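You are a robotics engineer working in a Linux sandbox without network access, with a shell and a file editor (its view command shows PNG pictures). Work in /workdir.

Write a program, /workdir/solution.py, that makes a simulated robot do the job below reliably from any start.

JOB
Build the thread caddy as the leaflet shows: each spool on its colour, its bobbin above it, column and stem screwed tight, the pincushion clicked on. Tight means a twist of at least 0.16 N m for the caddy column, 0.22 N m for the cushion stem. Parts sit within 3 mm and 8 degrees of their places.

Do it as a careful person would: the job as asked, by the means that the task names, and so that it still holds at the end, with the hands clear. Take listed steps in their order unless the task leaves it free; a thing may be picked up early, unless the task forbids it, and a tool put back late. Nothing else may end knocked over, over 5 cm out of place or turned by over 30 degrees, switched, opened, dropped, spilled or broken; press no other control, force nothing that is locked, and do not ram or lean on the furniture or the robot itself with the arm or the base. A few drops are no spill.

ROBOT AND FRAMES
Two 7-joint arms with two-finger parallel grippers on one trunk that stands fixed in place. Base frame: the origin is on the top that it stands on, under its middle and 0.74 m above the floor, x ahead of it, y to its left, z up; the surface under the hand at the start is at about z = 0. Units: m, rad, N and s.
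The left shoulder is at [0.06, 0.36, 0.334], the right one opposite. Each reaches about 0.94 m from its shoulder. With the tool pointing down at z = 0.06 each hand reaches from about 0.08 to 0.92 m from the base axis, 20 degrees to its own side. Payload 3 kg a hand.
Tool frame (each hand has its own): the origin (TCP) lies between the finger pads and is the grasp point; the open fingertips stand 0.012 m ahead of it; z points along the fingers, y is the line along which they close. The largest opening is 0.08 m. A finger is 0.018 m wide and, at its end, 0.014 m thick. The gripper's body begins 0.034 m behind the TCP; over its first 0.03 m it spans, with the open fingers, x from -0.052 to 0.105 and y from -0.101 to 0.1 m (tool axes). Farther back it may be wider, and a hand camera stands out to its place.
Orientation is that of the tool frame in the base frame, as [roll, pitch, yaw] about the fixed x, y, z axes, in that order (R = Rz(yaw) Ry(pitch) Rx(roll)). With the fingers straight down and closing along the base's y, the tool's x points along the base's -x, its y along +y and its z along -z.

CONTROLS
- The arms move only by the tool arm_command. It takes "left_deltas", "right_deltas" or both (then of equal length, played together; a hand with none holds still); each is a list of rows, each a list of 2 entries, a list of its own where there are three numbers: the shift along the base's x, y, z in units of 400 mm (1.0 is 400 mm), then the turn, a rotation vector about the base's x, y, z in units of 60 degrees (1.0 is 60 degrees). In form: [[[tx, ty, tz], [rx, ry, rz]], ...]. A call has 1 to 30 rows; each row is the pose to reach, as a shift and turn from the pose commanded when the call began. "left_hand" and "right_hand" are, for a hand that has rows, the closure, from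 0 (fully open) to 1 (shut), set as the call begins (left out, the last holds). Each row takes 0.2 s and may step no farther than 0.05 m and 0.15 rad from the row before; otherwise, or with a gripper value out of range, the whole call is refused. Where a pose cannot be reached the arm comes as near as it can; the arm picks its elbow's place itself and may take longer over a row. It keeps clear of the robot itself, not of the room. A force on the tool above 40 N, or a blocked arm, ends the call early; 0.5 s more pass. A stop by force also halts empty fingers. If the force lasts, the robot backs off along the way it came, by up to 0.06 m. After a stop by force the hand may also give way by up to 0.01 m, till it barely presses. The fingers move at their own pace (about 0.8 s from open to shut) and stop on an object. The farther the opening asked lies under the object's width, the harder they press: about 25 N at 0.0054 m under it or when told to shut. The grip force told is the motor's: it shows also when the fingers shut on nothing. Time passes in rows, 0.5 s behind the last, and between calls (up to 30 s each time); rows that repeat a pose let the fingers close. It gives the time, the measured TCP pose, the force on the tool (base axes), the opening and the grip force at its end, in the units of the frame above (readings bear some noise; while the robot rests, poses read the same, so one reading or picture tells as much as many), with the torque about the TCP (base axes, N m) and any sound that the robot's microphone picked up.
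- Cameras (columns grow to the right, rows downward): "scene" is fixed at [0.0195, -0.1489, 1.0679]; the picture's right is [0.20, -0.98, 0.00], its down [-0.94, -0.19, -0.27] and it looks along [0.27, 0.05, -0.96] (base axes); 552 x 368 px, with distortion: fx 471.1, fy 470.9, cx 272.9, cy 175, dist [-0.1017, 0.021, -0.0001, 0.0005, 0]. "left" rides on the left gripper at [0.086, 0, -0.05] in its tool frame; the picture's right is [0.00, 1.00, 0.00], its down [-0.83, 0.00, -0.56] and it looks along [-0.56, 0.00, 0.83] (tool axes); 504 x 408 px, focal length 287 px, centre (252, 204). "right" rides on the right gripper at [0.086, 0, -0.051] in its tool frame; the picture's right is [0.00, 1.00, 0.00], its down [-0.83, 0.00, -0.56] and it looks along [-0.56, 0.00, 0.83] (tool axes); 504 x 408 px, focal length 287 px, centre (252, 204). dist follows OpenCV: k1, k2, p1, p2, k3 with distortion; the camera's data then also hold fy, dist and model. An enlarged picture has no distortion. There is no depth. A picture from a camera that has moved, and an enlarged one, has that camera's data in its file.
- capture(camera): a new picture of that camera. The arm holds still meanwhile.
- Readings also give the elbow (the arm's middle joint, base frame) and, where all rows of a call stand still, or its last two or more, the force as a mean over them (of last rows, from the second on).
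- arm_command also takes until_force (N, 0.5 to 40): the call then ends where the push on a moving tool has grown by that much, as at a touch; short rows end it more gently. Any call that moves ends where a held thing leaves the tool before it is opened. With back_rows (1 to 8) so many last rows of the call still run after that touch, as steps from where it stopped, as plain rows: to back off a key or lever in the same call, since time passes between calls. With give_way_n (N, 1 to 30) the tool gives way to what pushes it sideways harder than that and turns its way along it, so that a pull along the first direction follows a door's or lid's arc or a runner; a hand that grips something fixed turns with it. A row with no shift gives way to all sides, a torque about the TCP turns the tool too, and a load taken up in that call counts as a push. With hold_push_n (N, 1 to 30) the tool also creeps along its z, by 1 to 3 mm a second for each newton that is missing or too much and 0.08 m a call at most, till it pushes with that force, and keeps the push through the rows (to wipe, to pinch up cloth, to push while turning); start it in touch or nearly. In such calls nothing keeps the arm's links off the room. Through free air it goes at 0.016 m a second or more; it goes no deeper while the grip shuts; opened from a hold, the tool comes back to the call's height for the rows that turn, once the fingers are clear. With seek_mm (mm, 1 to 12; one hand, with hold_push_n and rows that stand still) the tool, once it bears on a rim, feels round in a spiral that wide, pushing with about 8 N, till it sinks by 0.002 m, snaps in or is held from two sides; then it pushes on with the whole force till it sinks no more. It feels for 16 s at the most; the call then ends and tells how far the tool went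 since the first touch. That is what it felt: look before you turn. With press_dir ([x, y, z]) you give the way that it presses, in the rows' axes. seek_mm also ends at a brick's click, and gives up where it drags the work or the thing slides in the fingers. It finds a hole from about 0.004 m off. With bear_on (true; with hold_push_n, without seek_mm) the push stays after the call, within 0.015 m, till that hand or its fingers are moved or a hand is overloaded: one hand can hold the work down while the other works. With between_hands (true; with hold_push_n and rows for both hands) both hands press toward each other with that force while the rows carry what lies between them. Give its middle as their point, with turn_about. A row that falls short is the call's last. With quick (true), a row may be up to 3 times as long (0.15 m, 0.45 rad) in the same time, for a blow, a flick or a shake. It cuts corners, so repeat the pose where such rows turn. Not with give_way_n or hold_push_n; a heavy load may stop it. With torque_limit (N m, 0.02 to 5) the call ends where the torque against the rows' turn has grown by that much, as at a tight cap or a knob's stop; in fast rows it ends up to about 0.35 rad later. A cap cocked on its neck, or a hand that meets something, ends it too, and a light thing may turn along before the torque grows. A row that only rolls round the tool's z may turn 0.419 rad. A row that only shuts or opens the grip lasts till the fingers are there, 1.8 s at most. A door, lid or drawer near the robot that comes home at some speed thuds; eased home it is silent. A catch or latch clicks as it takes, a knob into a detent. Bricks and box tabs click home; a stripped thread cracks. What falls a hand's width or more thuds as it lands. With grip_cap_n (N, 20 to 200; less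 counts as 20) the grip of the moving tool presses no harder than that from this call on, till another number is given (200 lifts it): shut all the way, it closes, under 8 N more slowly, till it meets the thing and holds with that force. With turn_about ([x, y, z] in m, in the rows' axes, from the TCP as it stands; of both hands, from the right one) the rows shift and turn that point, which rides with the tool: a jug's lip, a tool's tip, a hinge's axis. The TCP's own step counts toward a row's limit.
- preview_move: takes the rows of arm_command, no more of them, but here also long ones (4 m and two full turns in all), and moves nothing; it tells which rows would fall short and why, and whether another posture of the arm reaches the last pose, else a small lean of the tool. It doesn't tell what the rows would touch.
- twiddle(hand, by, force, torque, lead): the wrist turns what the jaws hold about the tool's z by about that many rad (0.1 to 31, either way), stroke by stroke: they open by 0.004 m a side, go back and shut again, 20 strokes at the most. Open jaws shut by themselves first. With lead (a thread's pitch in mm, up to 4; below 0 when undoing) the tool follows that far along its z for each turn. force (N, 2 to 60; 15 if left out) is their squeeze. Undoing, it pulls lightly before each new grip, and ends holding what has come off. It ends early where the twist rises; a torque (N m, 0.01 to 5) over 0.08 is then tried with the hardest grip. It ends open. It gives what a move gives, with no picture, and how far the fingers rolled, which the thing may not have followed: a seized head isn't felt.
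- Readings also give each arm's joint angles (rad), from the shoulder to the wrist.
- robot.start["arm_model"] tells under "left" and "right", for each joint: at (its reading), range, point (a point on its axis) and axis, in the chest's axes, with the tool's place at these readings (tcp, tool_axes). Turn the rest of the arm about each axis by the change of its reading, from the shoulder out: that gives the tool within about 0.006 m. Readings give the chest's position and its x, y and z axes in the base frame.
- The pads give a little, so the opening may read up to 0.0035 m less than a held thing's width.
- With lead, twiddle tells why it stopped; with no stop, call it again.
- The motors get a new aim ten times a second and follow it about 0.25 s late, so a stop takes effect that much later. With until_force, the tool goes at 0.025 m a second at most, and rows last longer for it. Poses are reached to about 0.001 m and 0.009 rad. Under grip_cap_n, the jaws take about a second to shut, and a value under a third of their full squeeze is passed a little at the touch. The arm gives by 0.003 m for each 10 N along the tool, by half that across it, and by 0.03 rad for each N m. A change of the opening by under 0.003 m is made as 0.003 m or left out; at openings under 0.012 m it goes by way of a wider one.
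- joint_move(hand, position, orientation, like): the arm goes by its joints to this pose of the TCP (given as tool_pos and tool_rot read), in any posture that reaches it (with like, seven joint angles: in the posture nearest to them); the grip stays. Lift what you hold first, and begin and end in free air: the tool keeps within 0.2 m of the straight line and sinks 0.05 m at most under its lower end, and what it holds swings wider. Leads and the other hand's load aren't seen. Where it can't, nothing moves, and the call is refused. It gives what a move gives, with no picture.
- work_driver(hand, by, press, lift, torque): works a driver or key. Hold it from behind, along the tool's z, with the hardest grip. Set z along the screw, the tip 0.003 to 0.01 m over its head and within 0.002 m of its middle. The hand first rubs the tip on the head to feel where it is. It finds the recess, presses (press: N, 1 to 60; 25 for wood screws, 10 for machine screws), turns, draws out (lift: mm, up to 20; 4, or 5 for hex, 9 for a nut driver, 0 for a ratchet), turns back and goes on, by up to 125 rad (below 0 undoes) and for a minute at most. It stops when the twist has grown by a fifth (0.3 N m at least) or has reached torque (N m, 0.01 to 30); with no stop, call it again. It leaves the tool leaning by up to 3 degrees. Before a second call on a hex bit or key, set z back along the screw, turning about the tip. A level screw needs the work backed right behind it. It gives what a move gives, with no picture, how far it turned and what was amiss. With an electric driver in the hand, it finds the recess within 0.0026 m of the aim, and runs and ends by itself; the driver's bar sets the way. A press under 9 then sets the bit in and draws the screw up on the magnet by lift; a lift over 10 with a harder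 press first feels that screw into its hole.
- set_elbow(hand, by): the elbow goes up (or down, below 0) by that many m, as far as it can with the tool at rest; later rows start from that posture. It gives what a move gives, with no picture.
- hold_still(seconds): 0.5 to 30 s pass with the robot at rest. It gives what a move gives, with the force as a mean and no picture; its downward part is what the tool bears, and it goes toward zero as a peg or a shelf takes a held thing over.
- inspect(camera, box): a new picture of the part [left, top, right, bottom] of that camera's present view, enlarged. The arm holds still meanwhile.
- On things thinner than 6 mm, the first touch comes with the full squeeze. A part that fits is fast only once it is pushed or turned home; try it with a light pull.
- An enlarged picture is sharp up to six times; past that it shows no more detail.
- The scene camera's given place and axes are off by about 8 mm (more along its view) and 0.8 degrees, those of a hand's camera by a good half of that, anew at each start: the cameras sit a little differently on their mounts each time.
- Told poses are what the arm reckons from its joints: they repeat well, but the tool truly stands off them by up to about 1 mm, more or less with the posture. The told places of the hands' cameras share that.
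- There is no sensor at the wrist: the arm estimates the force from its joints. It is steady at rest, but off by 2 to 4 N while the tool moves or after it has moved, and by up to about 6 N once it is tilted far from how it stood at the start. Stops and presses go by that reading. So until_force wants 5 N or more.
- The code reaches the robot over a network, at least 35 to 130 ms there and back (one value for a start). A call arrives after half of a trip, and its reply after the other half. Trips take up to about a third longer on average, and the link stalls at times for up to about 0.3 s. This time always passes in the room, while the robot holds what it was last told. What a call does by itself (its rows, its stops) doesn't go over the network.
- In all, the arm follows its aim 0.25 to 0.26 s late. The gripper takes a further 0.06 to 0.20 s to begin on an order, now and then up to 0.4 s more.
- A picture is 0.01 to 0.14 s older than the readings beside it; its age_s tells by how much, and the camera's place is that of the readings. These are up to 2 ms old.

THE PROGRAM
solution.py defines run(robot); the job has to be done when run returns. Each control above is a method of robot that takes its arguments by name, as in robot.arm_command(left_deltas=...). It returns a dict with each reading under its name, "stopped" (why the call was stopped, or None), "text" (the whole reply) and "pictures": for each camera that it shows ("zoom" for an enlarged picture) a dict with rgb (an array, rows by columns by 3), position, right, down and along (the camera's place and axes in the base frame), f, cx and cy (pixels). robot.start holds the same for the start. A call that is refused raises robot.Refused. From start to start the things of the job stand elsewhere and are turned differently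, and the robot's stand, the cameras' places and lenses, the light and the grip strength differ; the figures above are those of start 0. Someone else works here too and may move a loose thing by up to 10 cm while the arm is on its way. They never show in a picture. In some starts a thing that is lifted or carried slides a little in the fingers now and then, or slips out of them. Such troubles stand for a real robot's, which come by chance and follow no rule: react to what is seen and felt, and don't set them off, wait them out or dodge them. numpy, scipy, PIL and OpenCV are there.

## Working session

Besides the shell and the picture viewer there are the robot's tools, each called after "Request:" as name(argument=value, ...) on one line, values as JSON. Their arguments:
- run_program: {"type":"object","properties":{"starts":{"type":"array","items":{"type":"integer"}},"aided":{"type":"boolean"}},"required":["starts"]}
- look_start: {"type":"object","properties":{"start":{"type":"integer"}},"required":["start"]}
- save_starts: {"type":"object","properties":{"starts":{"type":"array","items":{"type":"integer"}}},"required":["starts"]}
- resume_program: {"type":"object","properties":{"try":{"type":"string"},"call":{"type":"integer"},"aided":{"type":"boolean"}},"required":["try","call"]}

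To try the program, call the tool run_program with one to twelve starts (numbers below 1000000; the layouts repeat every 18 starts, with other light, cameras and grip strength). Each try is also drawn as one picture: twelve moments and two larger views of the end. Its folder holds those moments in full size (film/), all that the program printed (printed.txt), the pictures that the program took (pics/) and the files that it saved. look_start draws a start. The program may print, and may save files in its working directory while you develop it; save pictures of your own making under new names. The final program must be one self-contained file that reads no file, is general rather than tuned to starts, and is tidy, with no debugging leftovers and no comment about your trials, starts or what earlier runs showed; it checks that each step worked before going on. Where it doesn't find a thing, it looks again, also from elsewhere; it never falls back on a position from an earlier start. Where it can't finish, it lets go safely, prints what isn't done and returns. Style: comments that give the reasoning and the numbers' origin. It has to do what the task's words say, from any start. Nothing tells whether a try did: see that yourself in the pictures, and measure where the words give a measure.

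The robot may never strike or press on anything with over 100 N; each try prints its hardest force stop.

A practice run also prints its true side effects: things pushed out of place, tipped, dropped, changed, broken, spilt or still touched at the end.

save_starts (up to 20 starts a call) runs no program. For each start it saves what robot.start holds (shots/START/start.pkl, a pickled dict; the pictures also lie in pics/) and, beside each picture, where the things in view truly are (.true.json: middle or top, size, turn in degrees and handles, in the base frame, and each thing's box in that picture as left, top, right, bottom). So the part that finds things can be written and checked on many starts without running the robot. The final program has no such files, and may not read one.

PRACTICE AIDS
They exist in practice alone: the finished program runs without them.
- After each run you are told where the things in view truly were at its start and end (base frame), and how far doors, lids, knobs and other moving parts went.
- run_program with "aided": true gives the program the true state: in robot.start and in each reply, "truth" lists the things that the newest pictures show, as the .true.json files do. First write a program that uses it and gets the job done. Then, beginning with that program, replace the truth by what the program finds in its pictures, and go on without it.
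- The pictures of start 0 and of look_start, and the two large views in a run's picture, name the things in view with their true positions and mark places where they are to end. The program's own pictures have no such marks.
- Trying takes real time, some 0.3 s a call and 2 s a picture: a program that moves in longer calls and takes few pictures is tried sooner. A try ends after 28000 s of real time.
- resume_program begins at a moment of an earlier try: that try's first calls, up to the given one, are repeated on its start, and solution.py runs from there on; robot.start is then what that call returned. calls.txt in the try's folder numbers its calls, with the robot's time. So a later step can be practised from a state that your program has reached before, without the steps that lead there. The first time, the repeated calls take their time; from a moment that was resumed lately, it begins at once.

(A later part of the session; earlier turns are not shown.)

```bash
cd /workdir; wc -l src/*; ls dev
```

```text
Roundabout (random-tree) route planner added; trace updated; dev/m1.py replays close looks, dev/r1.py restore(run,st,shot) restores a state.
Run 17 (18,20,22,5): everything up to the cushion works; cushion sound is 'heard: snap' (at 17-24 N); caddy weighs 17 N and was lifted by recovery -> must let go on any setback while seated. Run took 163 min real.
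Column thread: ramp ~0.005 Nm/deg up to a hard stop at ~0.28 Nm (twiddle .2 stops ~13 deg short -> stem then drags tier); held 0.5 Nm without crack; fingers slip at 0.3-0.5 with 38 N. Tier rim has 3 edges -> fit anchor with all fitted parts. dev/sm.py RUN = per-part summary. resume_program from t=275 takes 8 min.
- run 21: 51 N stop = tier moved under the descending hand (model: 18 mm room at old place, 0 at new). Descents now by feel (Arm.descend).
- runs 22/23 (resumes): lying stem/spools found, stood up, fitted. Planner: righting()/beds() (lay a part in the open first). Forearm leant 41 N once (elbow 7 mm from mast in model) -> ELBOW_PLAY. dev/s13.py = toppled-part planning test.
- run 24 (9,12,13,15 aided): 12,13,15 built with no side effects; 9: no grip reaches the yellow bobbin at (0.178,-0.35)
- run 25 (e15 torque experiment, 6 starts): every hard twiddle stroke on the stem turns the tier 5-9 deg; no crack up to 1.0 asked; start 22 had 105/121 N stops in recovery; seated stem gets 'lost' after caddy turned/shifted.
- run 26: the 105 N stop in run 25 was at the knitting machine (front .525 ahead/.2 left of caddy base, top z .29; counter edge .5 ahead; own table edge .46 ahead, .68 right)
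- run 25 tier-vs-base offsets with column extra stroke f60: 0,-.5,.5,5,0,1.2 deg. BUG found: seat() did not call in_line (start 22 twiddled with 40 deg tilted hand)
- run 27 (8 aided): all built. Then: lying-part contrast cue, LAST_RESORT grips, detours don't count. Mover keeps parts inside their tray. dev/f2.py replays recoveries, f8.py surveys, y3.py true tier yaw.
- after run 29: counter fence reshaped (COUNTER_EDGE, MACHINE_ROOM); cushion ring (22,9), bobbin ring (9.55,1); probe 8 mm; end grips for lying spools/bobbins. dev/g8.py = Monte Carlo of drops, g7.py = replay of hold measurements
   143 src/00_head.py
   201 src/10_shapes.py
   177 src/20_view.py
   167 src/30_find.py
   134 src/40_chain.py
   170 src/50_scene.py
   284 src/60_arm.py
   329 src/70_plan.py
   133 src/75_look.py
   358 src/80_job.py
  2096 total
a1.py
a2.py
a3.py
a4.py
c1.py
c2.py
c3.py
c4.py
dims.py
e1.py
e10.py
e11.py
e12.py
e13.py
e14.py
e15.py
e16.py
e2.py
e20.py
e3.py
e30.py
e31.py
e32.py
e33.py
e4.py
e5.py
e6.py
e7.py
e8.py
e9.py
ed.py
f1.py
f2.py
f3.py
f4.py
f5.py
f6.py
f7.py
f8.py
f9.py
g1.py
g2.py
g3.py
g4.py
g5.py
g6.py
g7.py
g8.py
g9.py
h0.py
h1.py
h2.py
h3.py
h4.py
h5.py
k0.py
m1.py
m2.py
m3.py
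m4.py
m5.py
m6.py
meas.py
meas2.py
meas3.py
mk.sh
o2.py
o3.py
orc.py
p1.py
p2.py
p3.py
p4.py
p5.py
p6.py
p7.py
pf.py
prof.py
r1.py
s1.py
s10.py
s10b.py
s11.py
s12.py
s13.py
s14.py
s15.py
s16.py
s17.py
s18.py
s19.py
s2.py
s20.py
s3.py
s4.py
s5.py
s6.py
s7.py
s8.py
s9.py
show.py
sm.py
t.py
t1.py
trace.py
v.py
x30.py
xlib.py
y1.py
y2.py
y3.py
```

```bash
cd /workdir; cat src/00_head.py src/10_shapes.py src/20_view.py
```

```text
"""Builds the thread caddy in the leaflet's order: column, five spools, their
bobbins, tier, stem, three spools, their bobbins, pincushion.

All parts are turned shapes, so one tool measures them all: the edges of a
part's model are fitted to an enlarged picture of a hand camera. A held part and
the pin that it goes on are measured by the same camera from the same place, so
the errors of the camera's mount and of the arm's reckoning cancel.
"""
import copy
import itertools
from contextlib import contextmanager, suppress
from dataclasses import dataclass, replace

import cv2
import numpy as np
from scipy.optimize import least_squares, linear_sum_assignment
from scipy.spatial.distance import cdist
from scipy.spatial.transform import Rotation

MM = 0.001
X, Y, Z = np.eye(3)
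CORNERS = np.array(list(itertools.product((0, 1), repeat=3)))
HANDS = ("left", "right")


class Setback(Exception):
    """A step did not work out; the table is looked over and the step planned anew."""


class Detour(Setback):
    """A setback that disturbed nothing, so that planning anew is enough."""


# ---------------------------------------------------------------- geometry

def spin(axis, angle):
    """Rotation matrix about a unit axis; one for each angle if given many."""
    k = np.array([[0, -axis[2], axis[1]], [axis[2], 0, -axis[0]], [-axis[1], axis[0], 0]])
    a = np.asarray(angle, float)[..., None, None]
    return np.eye(3) + np.sin(a) * k + (1 - np.cos(a)) * (k @ k)


def turn(vector):
    return Rotation.from_rotvec(vector).as_matrix()


def rotvec(matrix):
    return Rotation.from_matrix(matrix).as_rotvec()


def apply(matrix, vector):
    return (matrix @ np.asarray(vector)[..., None])[..., 0]


def flip(matrix):
    return np.swapaxes(matrix, -1, -2)


def dot(a, b):
    return np.einsum("...i,...i->...", a, b)


def norm(v):
    return np.sqrt(dot(v, v))


def unit(v):
    return v / np.maximum(norm(v), 1e-12)[..., None]


def wrap(angle):
    return (angle + np.pi) % (2 * np.pi) - np.pi


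def bearing(v):
    return np.arctan2(v[1], v[0])


def toward(angle):
    return np.array([np.cos(angle), np.sin(angle), 0.0])


def at_height(point, z):
    return np.array([point[0], point[1], z])


def shortest_turn(a, b):
    """The least rotation that takes unit vector a to unit vector b."""
    axis = np.cross(a, b)
    if norm(axis) < 1e-9:
        axis = np.cross(a, X if abs(a[0]) < 0.9 else Y)
    return spin(unit(axis), np.arccos(np.clip(a @ b, -1, 1)))


class Pose:
    """A place p and axes R (columns); a * b is b as seen from a's parent frame."""

    def __init__(self, p, R=None):
        self.p = np.array(p, float)
        self.R = np.eye(3) if R is None else np.array(R, float)

    def __mul__(self, other):
        return Pose(self.p + self.R @ other.p, self.R @ other.R)

    def __call__(self, points):
        return np.asarray(points) @ self.R.T + self.p

    def inverse(self):
        return Pose(-self.R.T @ self.p, self.R.T)

    def local(self, points):
        return (np.asarray(points) - self.p) @ self.R

    def shifted(self, by):
        return Pose(self.p + by, self.R)

    def nudged(self, six):
        """Shifted and turned about its own origin, in the parent's axes."""
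        return Pose(self.p + six[:3], turn(six[3:]) @ self.R)

    def way_to(self, other):
        """The shift and turn that nudge it into the other pose."""
        return np.r_[other.p - self.p, rotvec(other.R @ self.R.T)]

    @property
    def axis(self):
        return self.R[:, 2]

    @property
    def lean(self):
        return np.arccos(np.clip(self.R[2, 2], -1, 1))

    @property
    def lies(self):
        return abs(self.R[2, 2]) < 0.9


def hand_axes(heading, pitch=0.0):
    """Fingers down, the hand camera facing the heading; a positive pitch tips
    the fingers that way too, which lowers the camera."""
    return spin(Z, heading) @ spin(Y, np.pi - pitch)


# ---------------------------------------------------------------- the parts

class Solid:
    """A turned piece. The profile is (radius, height) in mm from the bottom up;
    rings are its sharp edges and colour borders; `at` is its axis in the part."""

    def __init__(self, profile, rings=(), at=(0, 0, 0)):
        self.r, self.h = np.array(profile, float).T * MM
        self.at = np.array(at, float)
        # Other corners of the profile show only where they form the outline.
        closed = np.array([(0, profile[0][1]), *profile, (0, profile[-1][1])], float)
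        faces = np.diff(closed, axis=0)[:, ::-1] * [1, -1]
        self.circles = [(np.array(ring) * MM, None) for ring in rings] + [
            (np.array(corner) * MM, faces[i:i + 2]) for i, corner in enumerate(profile) if i and corner not in rings]

    def moved(self, to):
        twin = copy.copy(self)
        twin.at = to
        return twin

    def edges(self, eye, step):
        """Points and tangents of its rings and of its outline as seen from eye."""
        eye = eye - self.at
        points, tangents = [], []
        for (r, h), faces in self.circles:
            a = np.linspace(0, 2 * np.pi, max(12, int(2 * np.pi * r / step)), endpoint=False)
            if faces is not None:
                facing = faces @ np.array([eye[0] * np.cos(a) + eye[1] * np.sin(a) - r, eye[2] - h + 0 * a])
                a = a[facing[0] * facing[1] < 0]
            points.append(np.c_[r * np.cos(a), r * np.sin(a), h + 0 * a])
            tangents.append(np.c_[-np.sin(a), np.cos(a), 0 * a])
        for r0, h0, r1, h1 in zip(self.r, self.h, self.r[1:], self.h[1:]):
            if h1 - h0 < 2 * MM:
                continue
            # A cone's outline lies where its normal is square to the line of sight.
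            cosine = (r0 + (r1 - r0) / (h1 - h0) * (eye[2] - h0)) / max(norm(eye[:2]), 1e-6)
            if abs(cosine) < 1:
                n = max(1, int(np.hypot(h1 - h0, r1 - r0) / step))
                for a in bearing(eye) + np.arccos(cosine) * np.array([-1, 1]):
                    line = (r1 - r0) * toward(a) + (h1 - h0) * Z
                    points.append(r0 * toward(a) + h0 * Z + np.outer((np.arange(n) + 0.5) / n, line))
                    tangents.append(np.tile(unit(line), (n, 1)))
        return np.vstack(points) + self.at, np.vstack(tangents)

    def hides(self, points, eye, grow):
        """Which points it covers from eye. A line of sight can enter it only
        next to a profile height or where it passes closest to the axis."""
        points = points - self.at
        ray = eye - self.at - points
        rise = np.where(np.abs(ray[:, 2:]) < 1e-6, 1e-6, ray[:, 2:])
        levels = np.r_[self.h - 0.2 * MM, self.h + 0.2 * MM]
        closest = -dot(points[:, :2], ray[:, :2]) / np.maximum(dot(ray[:, :2], ray[:, :2]), 1e-12)
        t = np.clip(np.c_[(levels - points[:, 2:]) / rise, closest], 0.002, 1)
        q = points[:, None] + t[..., None] * ray[:, None]
        inside = norm(q[..., :2]) < np.interp(q[..., 2], self.h, self.r) + grow
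        return np.any(inside & (q[..., 2] > self.h[0] + 0.1 * MM) & (q[..., 2] < self.h[-1] - 0.1 * MM), 1)

    def skin(self, step):
        """Points all over its surface."""
        r, h = np.r_[0, self.r, 0], np.r_[self.h[0], self.h, self.h[-1]]
        profile = np.vstack([np.linspace(a, b, int(norm(b - a) / step) + 1, endpoint=False)
                             for a, b in zip(np.c_[r, h], np.c_[r, h][1:])])
        return np.vstack([circle(r, h, int(2 * np.pi * r / step) + 1) for r, h in profile]) + self.at


class Rim:
    """A tray's rim, 270 by 250 mm, 12 mm high and 4 mm wide."""
    half, h = np.array([0.135, 0.125]), np.array([0.0, 0.012])
    r = half

    def sides(self, step, inset, end):
        points, tangents = [], []
        for axis, sign in itertools.product((0, 1), (-1, 1)):
            along = np.arange(end - self.half[1 - axis], self.half[1 - axis] - end, step)
            points.append(np.outer(along, np.eye(3)[1 - axis]) + sign * (self.half[axis] - inset) * np.eye(3)[axis])
            tangents.append(np.tile(np.eye(3)[1 - axis], (len(along), 1)))
        return np.vstack(points) + self.h[1] * Z, np.vstack(tangents)

    def edges(self, eye, step):
        return self.sides(step, 0, 0.015)

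    def hides(self, points, eye, grow):
        return np.zeros(len(points), bool)

    def skin(self, step):
        """3 mm lower than it is, for the fingertips may rest on it to take a bobbin out of a corner."""
        return np.vstack([self.sides(step, inset, 0)[0] for inset in (0, 4 * MM)]) - 3 * MM * Z


def circle(radius, height, n=16):
    a = np.linspace(0, 2 * np.pi, n, endpoint=False)
    return np.c_[radius * np.cos(a), radius * np.sin(a), np.full(n, height)]


def peg(at):
    return Solid([(2.5, 0), (2.5, 66), (1.3, 68)], [(12.5, 0)], at)


def peg_circle(colours, radius, z):
    """The pegs go round anticlockwise in this order, the first at the part's -x."""
    return {c: radius * toward(np.pi + 2 * np.pi * i / len(colours)) + z * Z for i, c in enumerate(colours)}


# Sizes were measured by triangulation with calibrated hand cameras. The order
# of the colours is the leaflet's, and so is blue above red.
BASE_TOP, COLUMN_TOP, TIER_TOP, HUB_TOP, CUSHION_SEAT = 0.022, 0.088, 0.010, 0.026, 0.0795
PEG_LENGTH, SPOOL_LENGTH = 0.068, 0.050
LOWER = peg_circle(("red", "orange", "yellow", "green", "teal"), 0.053, BASE_TOP)
UPPER = peg_circle(("blue", "purple", "pink"), 0.045, TIER_TOP)

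SHAPES = {
    "spool": [Solid([(14.5, 0), (14.5, 3), (12.5, 5), (14, 6), (14, 44), (12.5, 45), (14.5, 47), (14.5, 50)],
                    [(3, 0), (14.5, 0), (14.5, 3), (14, 6), (14, 44), (14.5, 47), (14.5, 50), (3, 50)])],
    "bobbin": [Solid([(10.25, 0), (10.25, 1), (9.55, 1), (9.55, 10.7), (10.25, 10.7), (10.25, 11.7)],
                     [(3, 0), (10.25, 0), (10.25, 1), (9.55, 1), (10.25, 10.7), (10.25, 11.7), (3, 11.7)])],
    "column": [Solid([(15.5, 0), (15.5, 9), (11.7, 16), (13.4, 30), (13.4, 52), (11.7, 74), (15.2, 80),
                      (15.2, 88), (3.9, 88), (3.9, 120), (2.6, 122)],
                     [(15.5, 0), (15.2, 80), (15.2, 88), (3.9, 88), (2.6, 122)])],
    "stem": [Solid([(14, 0), (14, 9), (10.5, 15), (12.3, 26), (12.3, 55), (10.7, 63), (24, 72), (24, 78),
                    (6, 78), (6, 84), (4.2, 86)], [(14, 0), (24, 72), (24, 78), (6, 78), (4.2, 86)])],
    "cushion": [Solid([(23, 0), (23, 9), (22, 9), (24.7, 16), (23.6, 23), (18.5, 30), (11.5, 33), (1, 34)],
                      [(23, 0), (23, 9), (22, 9)])],
    "tier": [Solid([(64, 0), (64, 8), (62, 10), (14, 10), (14, 26)], [(64, 0), (64, 8), (14, 26), (4.25, 26)]),
             *map(peg, UPPER.values())],
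    "base": [Solid([(78, 0), (78, 12), (74, 15), (74, 20), (72, 22), (4, 22), (4, 30), (2.8, 31)],
                   [(78, 12), (74, 15), (72, 22), (2.8, 31)]), *map(peg, LOWER.values())],
    "tray": [Rim()],
}
# The height (mm) of the outline by which each is known from above.
FACES = {"spool": 50, "bobbin": 11.7, "column": 88, "stem": 78, "cushion": 16, "tier": 9, "base": 21, "tray": 12}
# Red, green and blue as the hand cameras see each colour, the strongest scaled to 1.
TINTS = {"red": (1, .40, .38), "orange": (1, .60, .34), "yellow": (1, .83, .35), "green": (.70, 1, .58),
         "teal": (.52, 1, .94), "blue": (.55, .67, 1), "purple": (.88, .60, 1), "pink": (1, .66, .70)}


class Part:
    """A thing on the table. It belongs at `seat` on its anchor, over a pin that
    stands `pin` high above that seat."""

    def __init__(self, kind, colour=None, anchor=None, seat=None, pin=None):
        self.kind, self.colour, self.anchor, self.seat, self.pin = kind, colour, anchor, seat, pin
        self.name = f"{colour} {kind}" if colour else kind
        self.solids = SHAPES[kind]
        self.radius, self.length = self.solids[0].r.max(), self.solids[0].h[-1]
        self.face, self.middle = FACES[kind] * MM, self.length / 2 * Z
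        self.skin = np.vstack([s.skin(5 * MM) for s in self.solids])
        self.pose = None  # middle of its underside, z along its axis; None while lost or held
        self.fitted = False

    @property
    def home(self):
        return self.anchor.pose * Pose(self.seat)

    @property
    def on_pin(self):
        return self.pose is not None and self.anchor.fitted and self.apart(self.pose, self.home) < 7 * MM

    @property
    def keyed(self):
        """Whether a turn about its own axis shows: it has pegs."""
        return len(self.solids) > 1

    def rests_on(self, piece):
        return self is piece or (self.anchor is not None and self.anchor.rests_on(piece))

    def apart(self, a, b):
        """How far apart two of its poses are."""
        points = self.skin if self.keyed else np.outer((0, self.length), Z)
        return norm(a(points) - b(points)).max()

    def at(self, pose):
        twin = copy.copy(self)
        twin.pose = pose
        return twin

    def hides(self, points, eye, pose, grow):
        points, eye = pose.local(points), pose.local(eye)
        return np.any([s.hides(points, eye, grow) for s in self.solids], 0)

    def covers(self, point):
        """Whether the point lies over or under it."""
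        ends = self.pose(np.outer(np.linspace(0, self.length, 9), Z))
        return norm((ends - point)[:, :2]).min() < self.radius

    def edges(self, pose, eye, step):
        """Its visible edge points and their tangents, in its own axes."""
        points, tangents = map(np.vstack, zip(*[s.edges(pose.local(eye), step) for s in self.solids]))
        seen = ~self.hides(pose(points), eye, pose, -0.15 * MM)
        return points[seen], tangents[seen]


def finger_boxes(gap):
    """The two fingers as boxes (low and high corner) in tool axes: pad, then the wider shank."""
    boxes = []
    for y0, y1, z0, z1, x in ((0, 0.015, -0.008, 0.012, 0.009), (0.008, 0.027, -0.04, -0.007, 0.011)):
        for side in (-1, 1):
            low, high = sorted((side * (gap / 2 + y0), side * (gap / 2 + y1)))
            boxes.append(((-x, low, z0), (x, high, z1)))
    return np.array(boxes)


# ---------------------------------------------------------------- measuring in pictures

class View:
    """A picture with the camera's pose, corrected by the hand's calibrated mount."""

    def __init__(self, picture, hand, tool, gap, mount):
        self.rgb, self.hand, self.tool, self.gap = picture["rgb"], hand, tool, gap
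        self.f = picture["f"]
        self.centre = np.array([picture["cx"], picture["cy"]]) - 0.5  # pixel i is centred on i + 0.5
        self.size = np.array(self.rgb.shape[1::-1])
        axes = Rotation.from_matrix(np.c_[picture["right"], picture["down"], picture["along"]]).as_matrix()
        self.told = Pose(picture["position"], axes)
        self.set_mount(mount)
        # On a log scale an edge is as strong in shade as in the light.
        self.log = cv2.GaussianBlur(np.log(self.rgb.astype(np.float32) + 25), (0, 0), 1.0)
        self._field = None

    def set_mount(self, mount):
        self.camera = self.told * Pose(mount[:3], turn(mount[3:]))
        self.eye = self.camera.p

    def project(self, points):
        q = self.camera.local(points)
        return self.centre + self.f * q[..., :2] / np.maximum(q[..., 2:], 1e-3)

    def ray(self, pixel):
        q = (np.asarray(pixel, float) - self.centre) / self.f
        return unit(np.concatenate([q, np.ones_like(q[..., :1])], -1) @ self.camera.R.T)

    def on_level(self, pixel, z):
        ray = self.ray(pixel)
        return self.eye + ray * (z - self.eye[2]) / np.minimum(ray[..., 2:], -1e-3)

    def pixel_size(self, points):
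        return np.maximum(self.camera.local(points)[..., 2], 1e-3) / self.f

    def shows(self, points, others=()):
        """Which points lie in the picture and are covered by neither a finger nor one of the others."""
        pixel = self.project(points)
        seen = np.all((pixel > 4) & (pixel < self.size - 5), -1) & (self.camera.local(points)[..., 2] > 0.02)
        eye = self.tool.local(self.eye)
        ray = self.tool.local(points) - eye + 1e-9
        for low, high in finger_boxes(self.gap):
            a, b = (low - 1.5 * MM - eye) / ray, (high + 1.5 * MM - eye) / ray
            enter, leave = np.minimum(a, b).max(-1), np.maximum(a, b).min(-1)
            seen &= (enter > leave) | (enter > 1)
        for other in others:
            seen[seen] = ~other.hides(points[seen], self.eye, other.pose, 0.8 * MM)
        return seen

    def colours(self, points):
        return sample(self.rgb, self.project(points)).astype(float)

    @property
    def field(self):
        if self._field is None:
            self._field = edge_field(self.log)
        return self._field


def sample(image, pixels):
    """Bilinear samples at an array of pixel places (column, row) of any shape."""
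    flat = np.asarray(pixels, np.float32).reshape(-1, 2)
    width = int(np.sqrt(len(flat))) + 1  # remap takes no more than 32767 rows or columns
    rows = np.pad(flat, ((0, width - len(flat) % width), (0, 0))).reshape(-1, width, 2)
    out = cv2.remap(image, rows, None, cv2.INTER_LINEAR, borderMode=cv2.BORDER_REPLICATE)
    return out.reshape(-1, *image.shape[2:])[:len(flat)].reshape(*np.shape(pixels)[:-1], *image.shape[2:])


def edge_field(log):
    """Each pixel's edge direction as a doubled angle, of length 1 at a clear edge
    and 0 on a plain face. Texture averages out in it and contrast does not count."""
    gx, gy = (cv2.Sobel(log, -1, *order, ksize=3, scale=1 / 8) for order in ((1, 0), (0, 1)))
    xx, xy, yy = dot(gx, gx), dot(gx, gy), dot(gy, gy)
    return np.dstack([xx - yy, 2 * xy]) / (xx + yy + 0.025 ** 2)[..., None]


def doubled(normals):
    return np.stack([normals[..., 0] ** 2 - normals[..., 1] ** 2, 2 * normals[..., 0] * normals[..., 1]], -1)


def outline(view, part, pose, others=()):
    """The part's edges that the view shows: points in the part, pixels, normals in the picture."""
    step = max(1.0 * MM, 3 * view.pixel_size(pose.p))
    points, tangents = part.edges(pose, view.eye, step)
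    seen = view.shows(pose(points), others)
    points, tangents = points[seen], tangents[seen]
    pixels = view.project(pose(points))
    along = unit(view.project(pose(points + 0.1 * MM * tangents)) - pixels)
    return points, pixels, along[:, ::-1] * [1, -1]


def agreement(view, part, pose, others=()):
    """How well the picture's edges bear out this pose: near 0 by chance, 0.5 to 0.9 if right."""
    _, pixels, normals = outline(view, part, pose, others)
    return dot(sample(view.field, pixels), doubled(normals)).mean() if len(pixels) >= 12 else 0.0


def evidence(view, part, pose, shifts, others):
    """For each shift of the pose, the agreement above chance summed along the outline.
    Unlike the mean, it does not favour a pose that hides its faint edges."""
    points, pixels, normals = outline(view, part, pose, others)
    once = np.unique(np.round(pixels / 4), axis=0, return_index=True)[1]
    pixels = view.project(pose(points[once]) + shifts[:, None])
    return (dot(sample(view.field, pixels), doubled(normals[once])) - 0.2).sum(1)


def match(view, part, pose, window, others=()):
    """For each model point the nearest clear edge along its normal, within the window (m)."""
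    points, pixels, normals = outline(view, part, pose, others)
    if not len(points):
        return points, pixels, normals
    reach = max(2.0, window / view.pixel_size(pose(points.mean(0))))
    offsets = np.arange(-np.ceil(reach) - 1, np.ceil(reach) + 1.1, 0.5)
    across = pixels[:, None] + offsets[:, None] * normals[:, None]
    along = normals[:, None, ::-1] * [1, -1]
    profile = sum(sample(view.log, across + k * along) for k in (-1, 0, 1)) / 3
    slope = norm(profile[:, 2:] - profile[:, :-2])
    before, here, after = slope[:, :-2], slope[:, 1:-1], slope[:, 2:]
    offsets = offsets[2:-2]
    merit = (here >= before) * (here > after) * here / (here + 0.04) * np.exp(-0.7 * (offsets / reach) ** 2)
    row, best = np.arange(len(points)), merit.argmax(1)
    a, b, c = before[row, best], here[row, best], after[row, best]
    found = offsets[best] + 0.25 * (a - c) / np.minimum(a - 2 * b + c, -1e-9)
    good = merit[row, best] > 0.22
    return points[good], (pixels + found[:, None] * normals)[good], normals[good]


def misses(view, pose, matches):
    """Distances (m) between the model's edges and the picture's."""
    points, pixels, normals = matches
    return dot(view.project(pose(points)) - pixels, normals) * view.pixel_size(pose(points))


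def fit(views, part, guess, spread, others=(), prior=None, axes=np.eye(3), window=1.5 * MM):
    """Refines a pose until the model's edges lie on the pictures'. spread gives,
    in the given axes, how far each shift and turn may be expected from prior."""
    prior = prior or guess
    scale = np.kron(np.eye(2), axes) * np.asarray(spread)
    pose = guess
    for width in np.geomspace(window, 0.4 * MM, 5):
        found = [match(v, part, pose, width, others) for v in views]
        count = sum(len(m[0]) for m in found)
        if count < 10:
            break
        for _ in range(3):
            error = np.concatenate([misses(v, pose, m) for v, m in zip(views, found)])
            slopes = np.array([np.concatenate([misses(v, pose.nudged(1e-5 * e), m) for v, m in zip(views, found)])
                               - error for e in np.eye(6)]).T / 1e-5
            # Neighbouring points err alike, so all together count as 30 of 0.1 mm each.
            weight = 30 / count / (0.1 * MM) ** 2 / (1 + (error / (0.3 * width)) ** 2) ** 2
            off, J = prior.way_to(pose), slopes @ scale
            normal = J.T @ (weight[:, None] * J) + np.eye(6)
            pose = prior.nudged(scale @ np.linalg.solve(normal, J.T @ (weight * (slopes @ off - error))))
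    return pose


def measure(view, part, expected, guesses, shifts, spread, others=(), axes=np.eye(3)):
    """The pose that the picture bears out best. Edges lie so close together that a fit can
    lock on the wrong ones, so it starts from the likeliest of all guesses and shifts."""
    rated = []
    for guess in guesses:
        merits = evidence(view, part, guess, shifts, others)
        rated.append((merits.max(), guess.shifted(shifts[merits.argmax()])))
    starts = [expected, *(pose for _, pose in sorted(rated, key=lambda r: -r[0])[:4])]
    poses = [fit([view], part, start, spread, others, expected, axes, 0.8 * MM) for start in starts]
    merits = [evidence(view, part, pose, np.zeros((1, 3)), others)[0] for pose in poses]
    merits[0] *= 1.04  # in a close call, nothing has moved
    return poses[np.argmax(merits)]


def lattice(reach, *steps):
    """All shifts that are whole numbers of these step vectors, each out to the reach."""
    counts = [np.arange(-(reach // norm(step)), reach // norm(step) + 1) for step in steps]
    return np.stack(np.meshgrid(*counts), -1).reshape(-1, len(steps)) @ np.array(steps)
```

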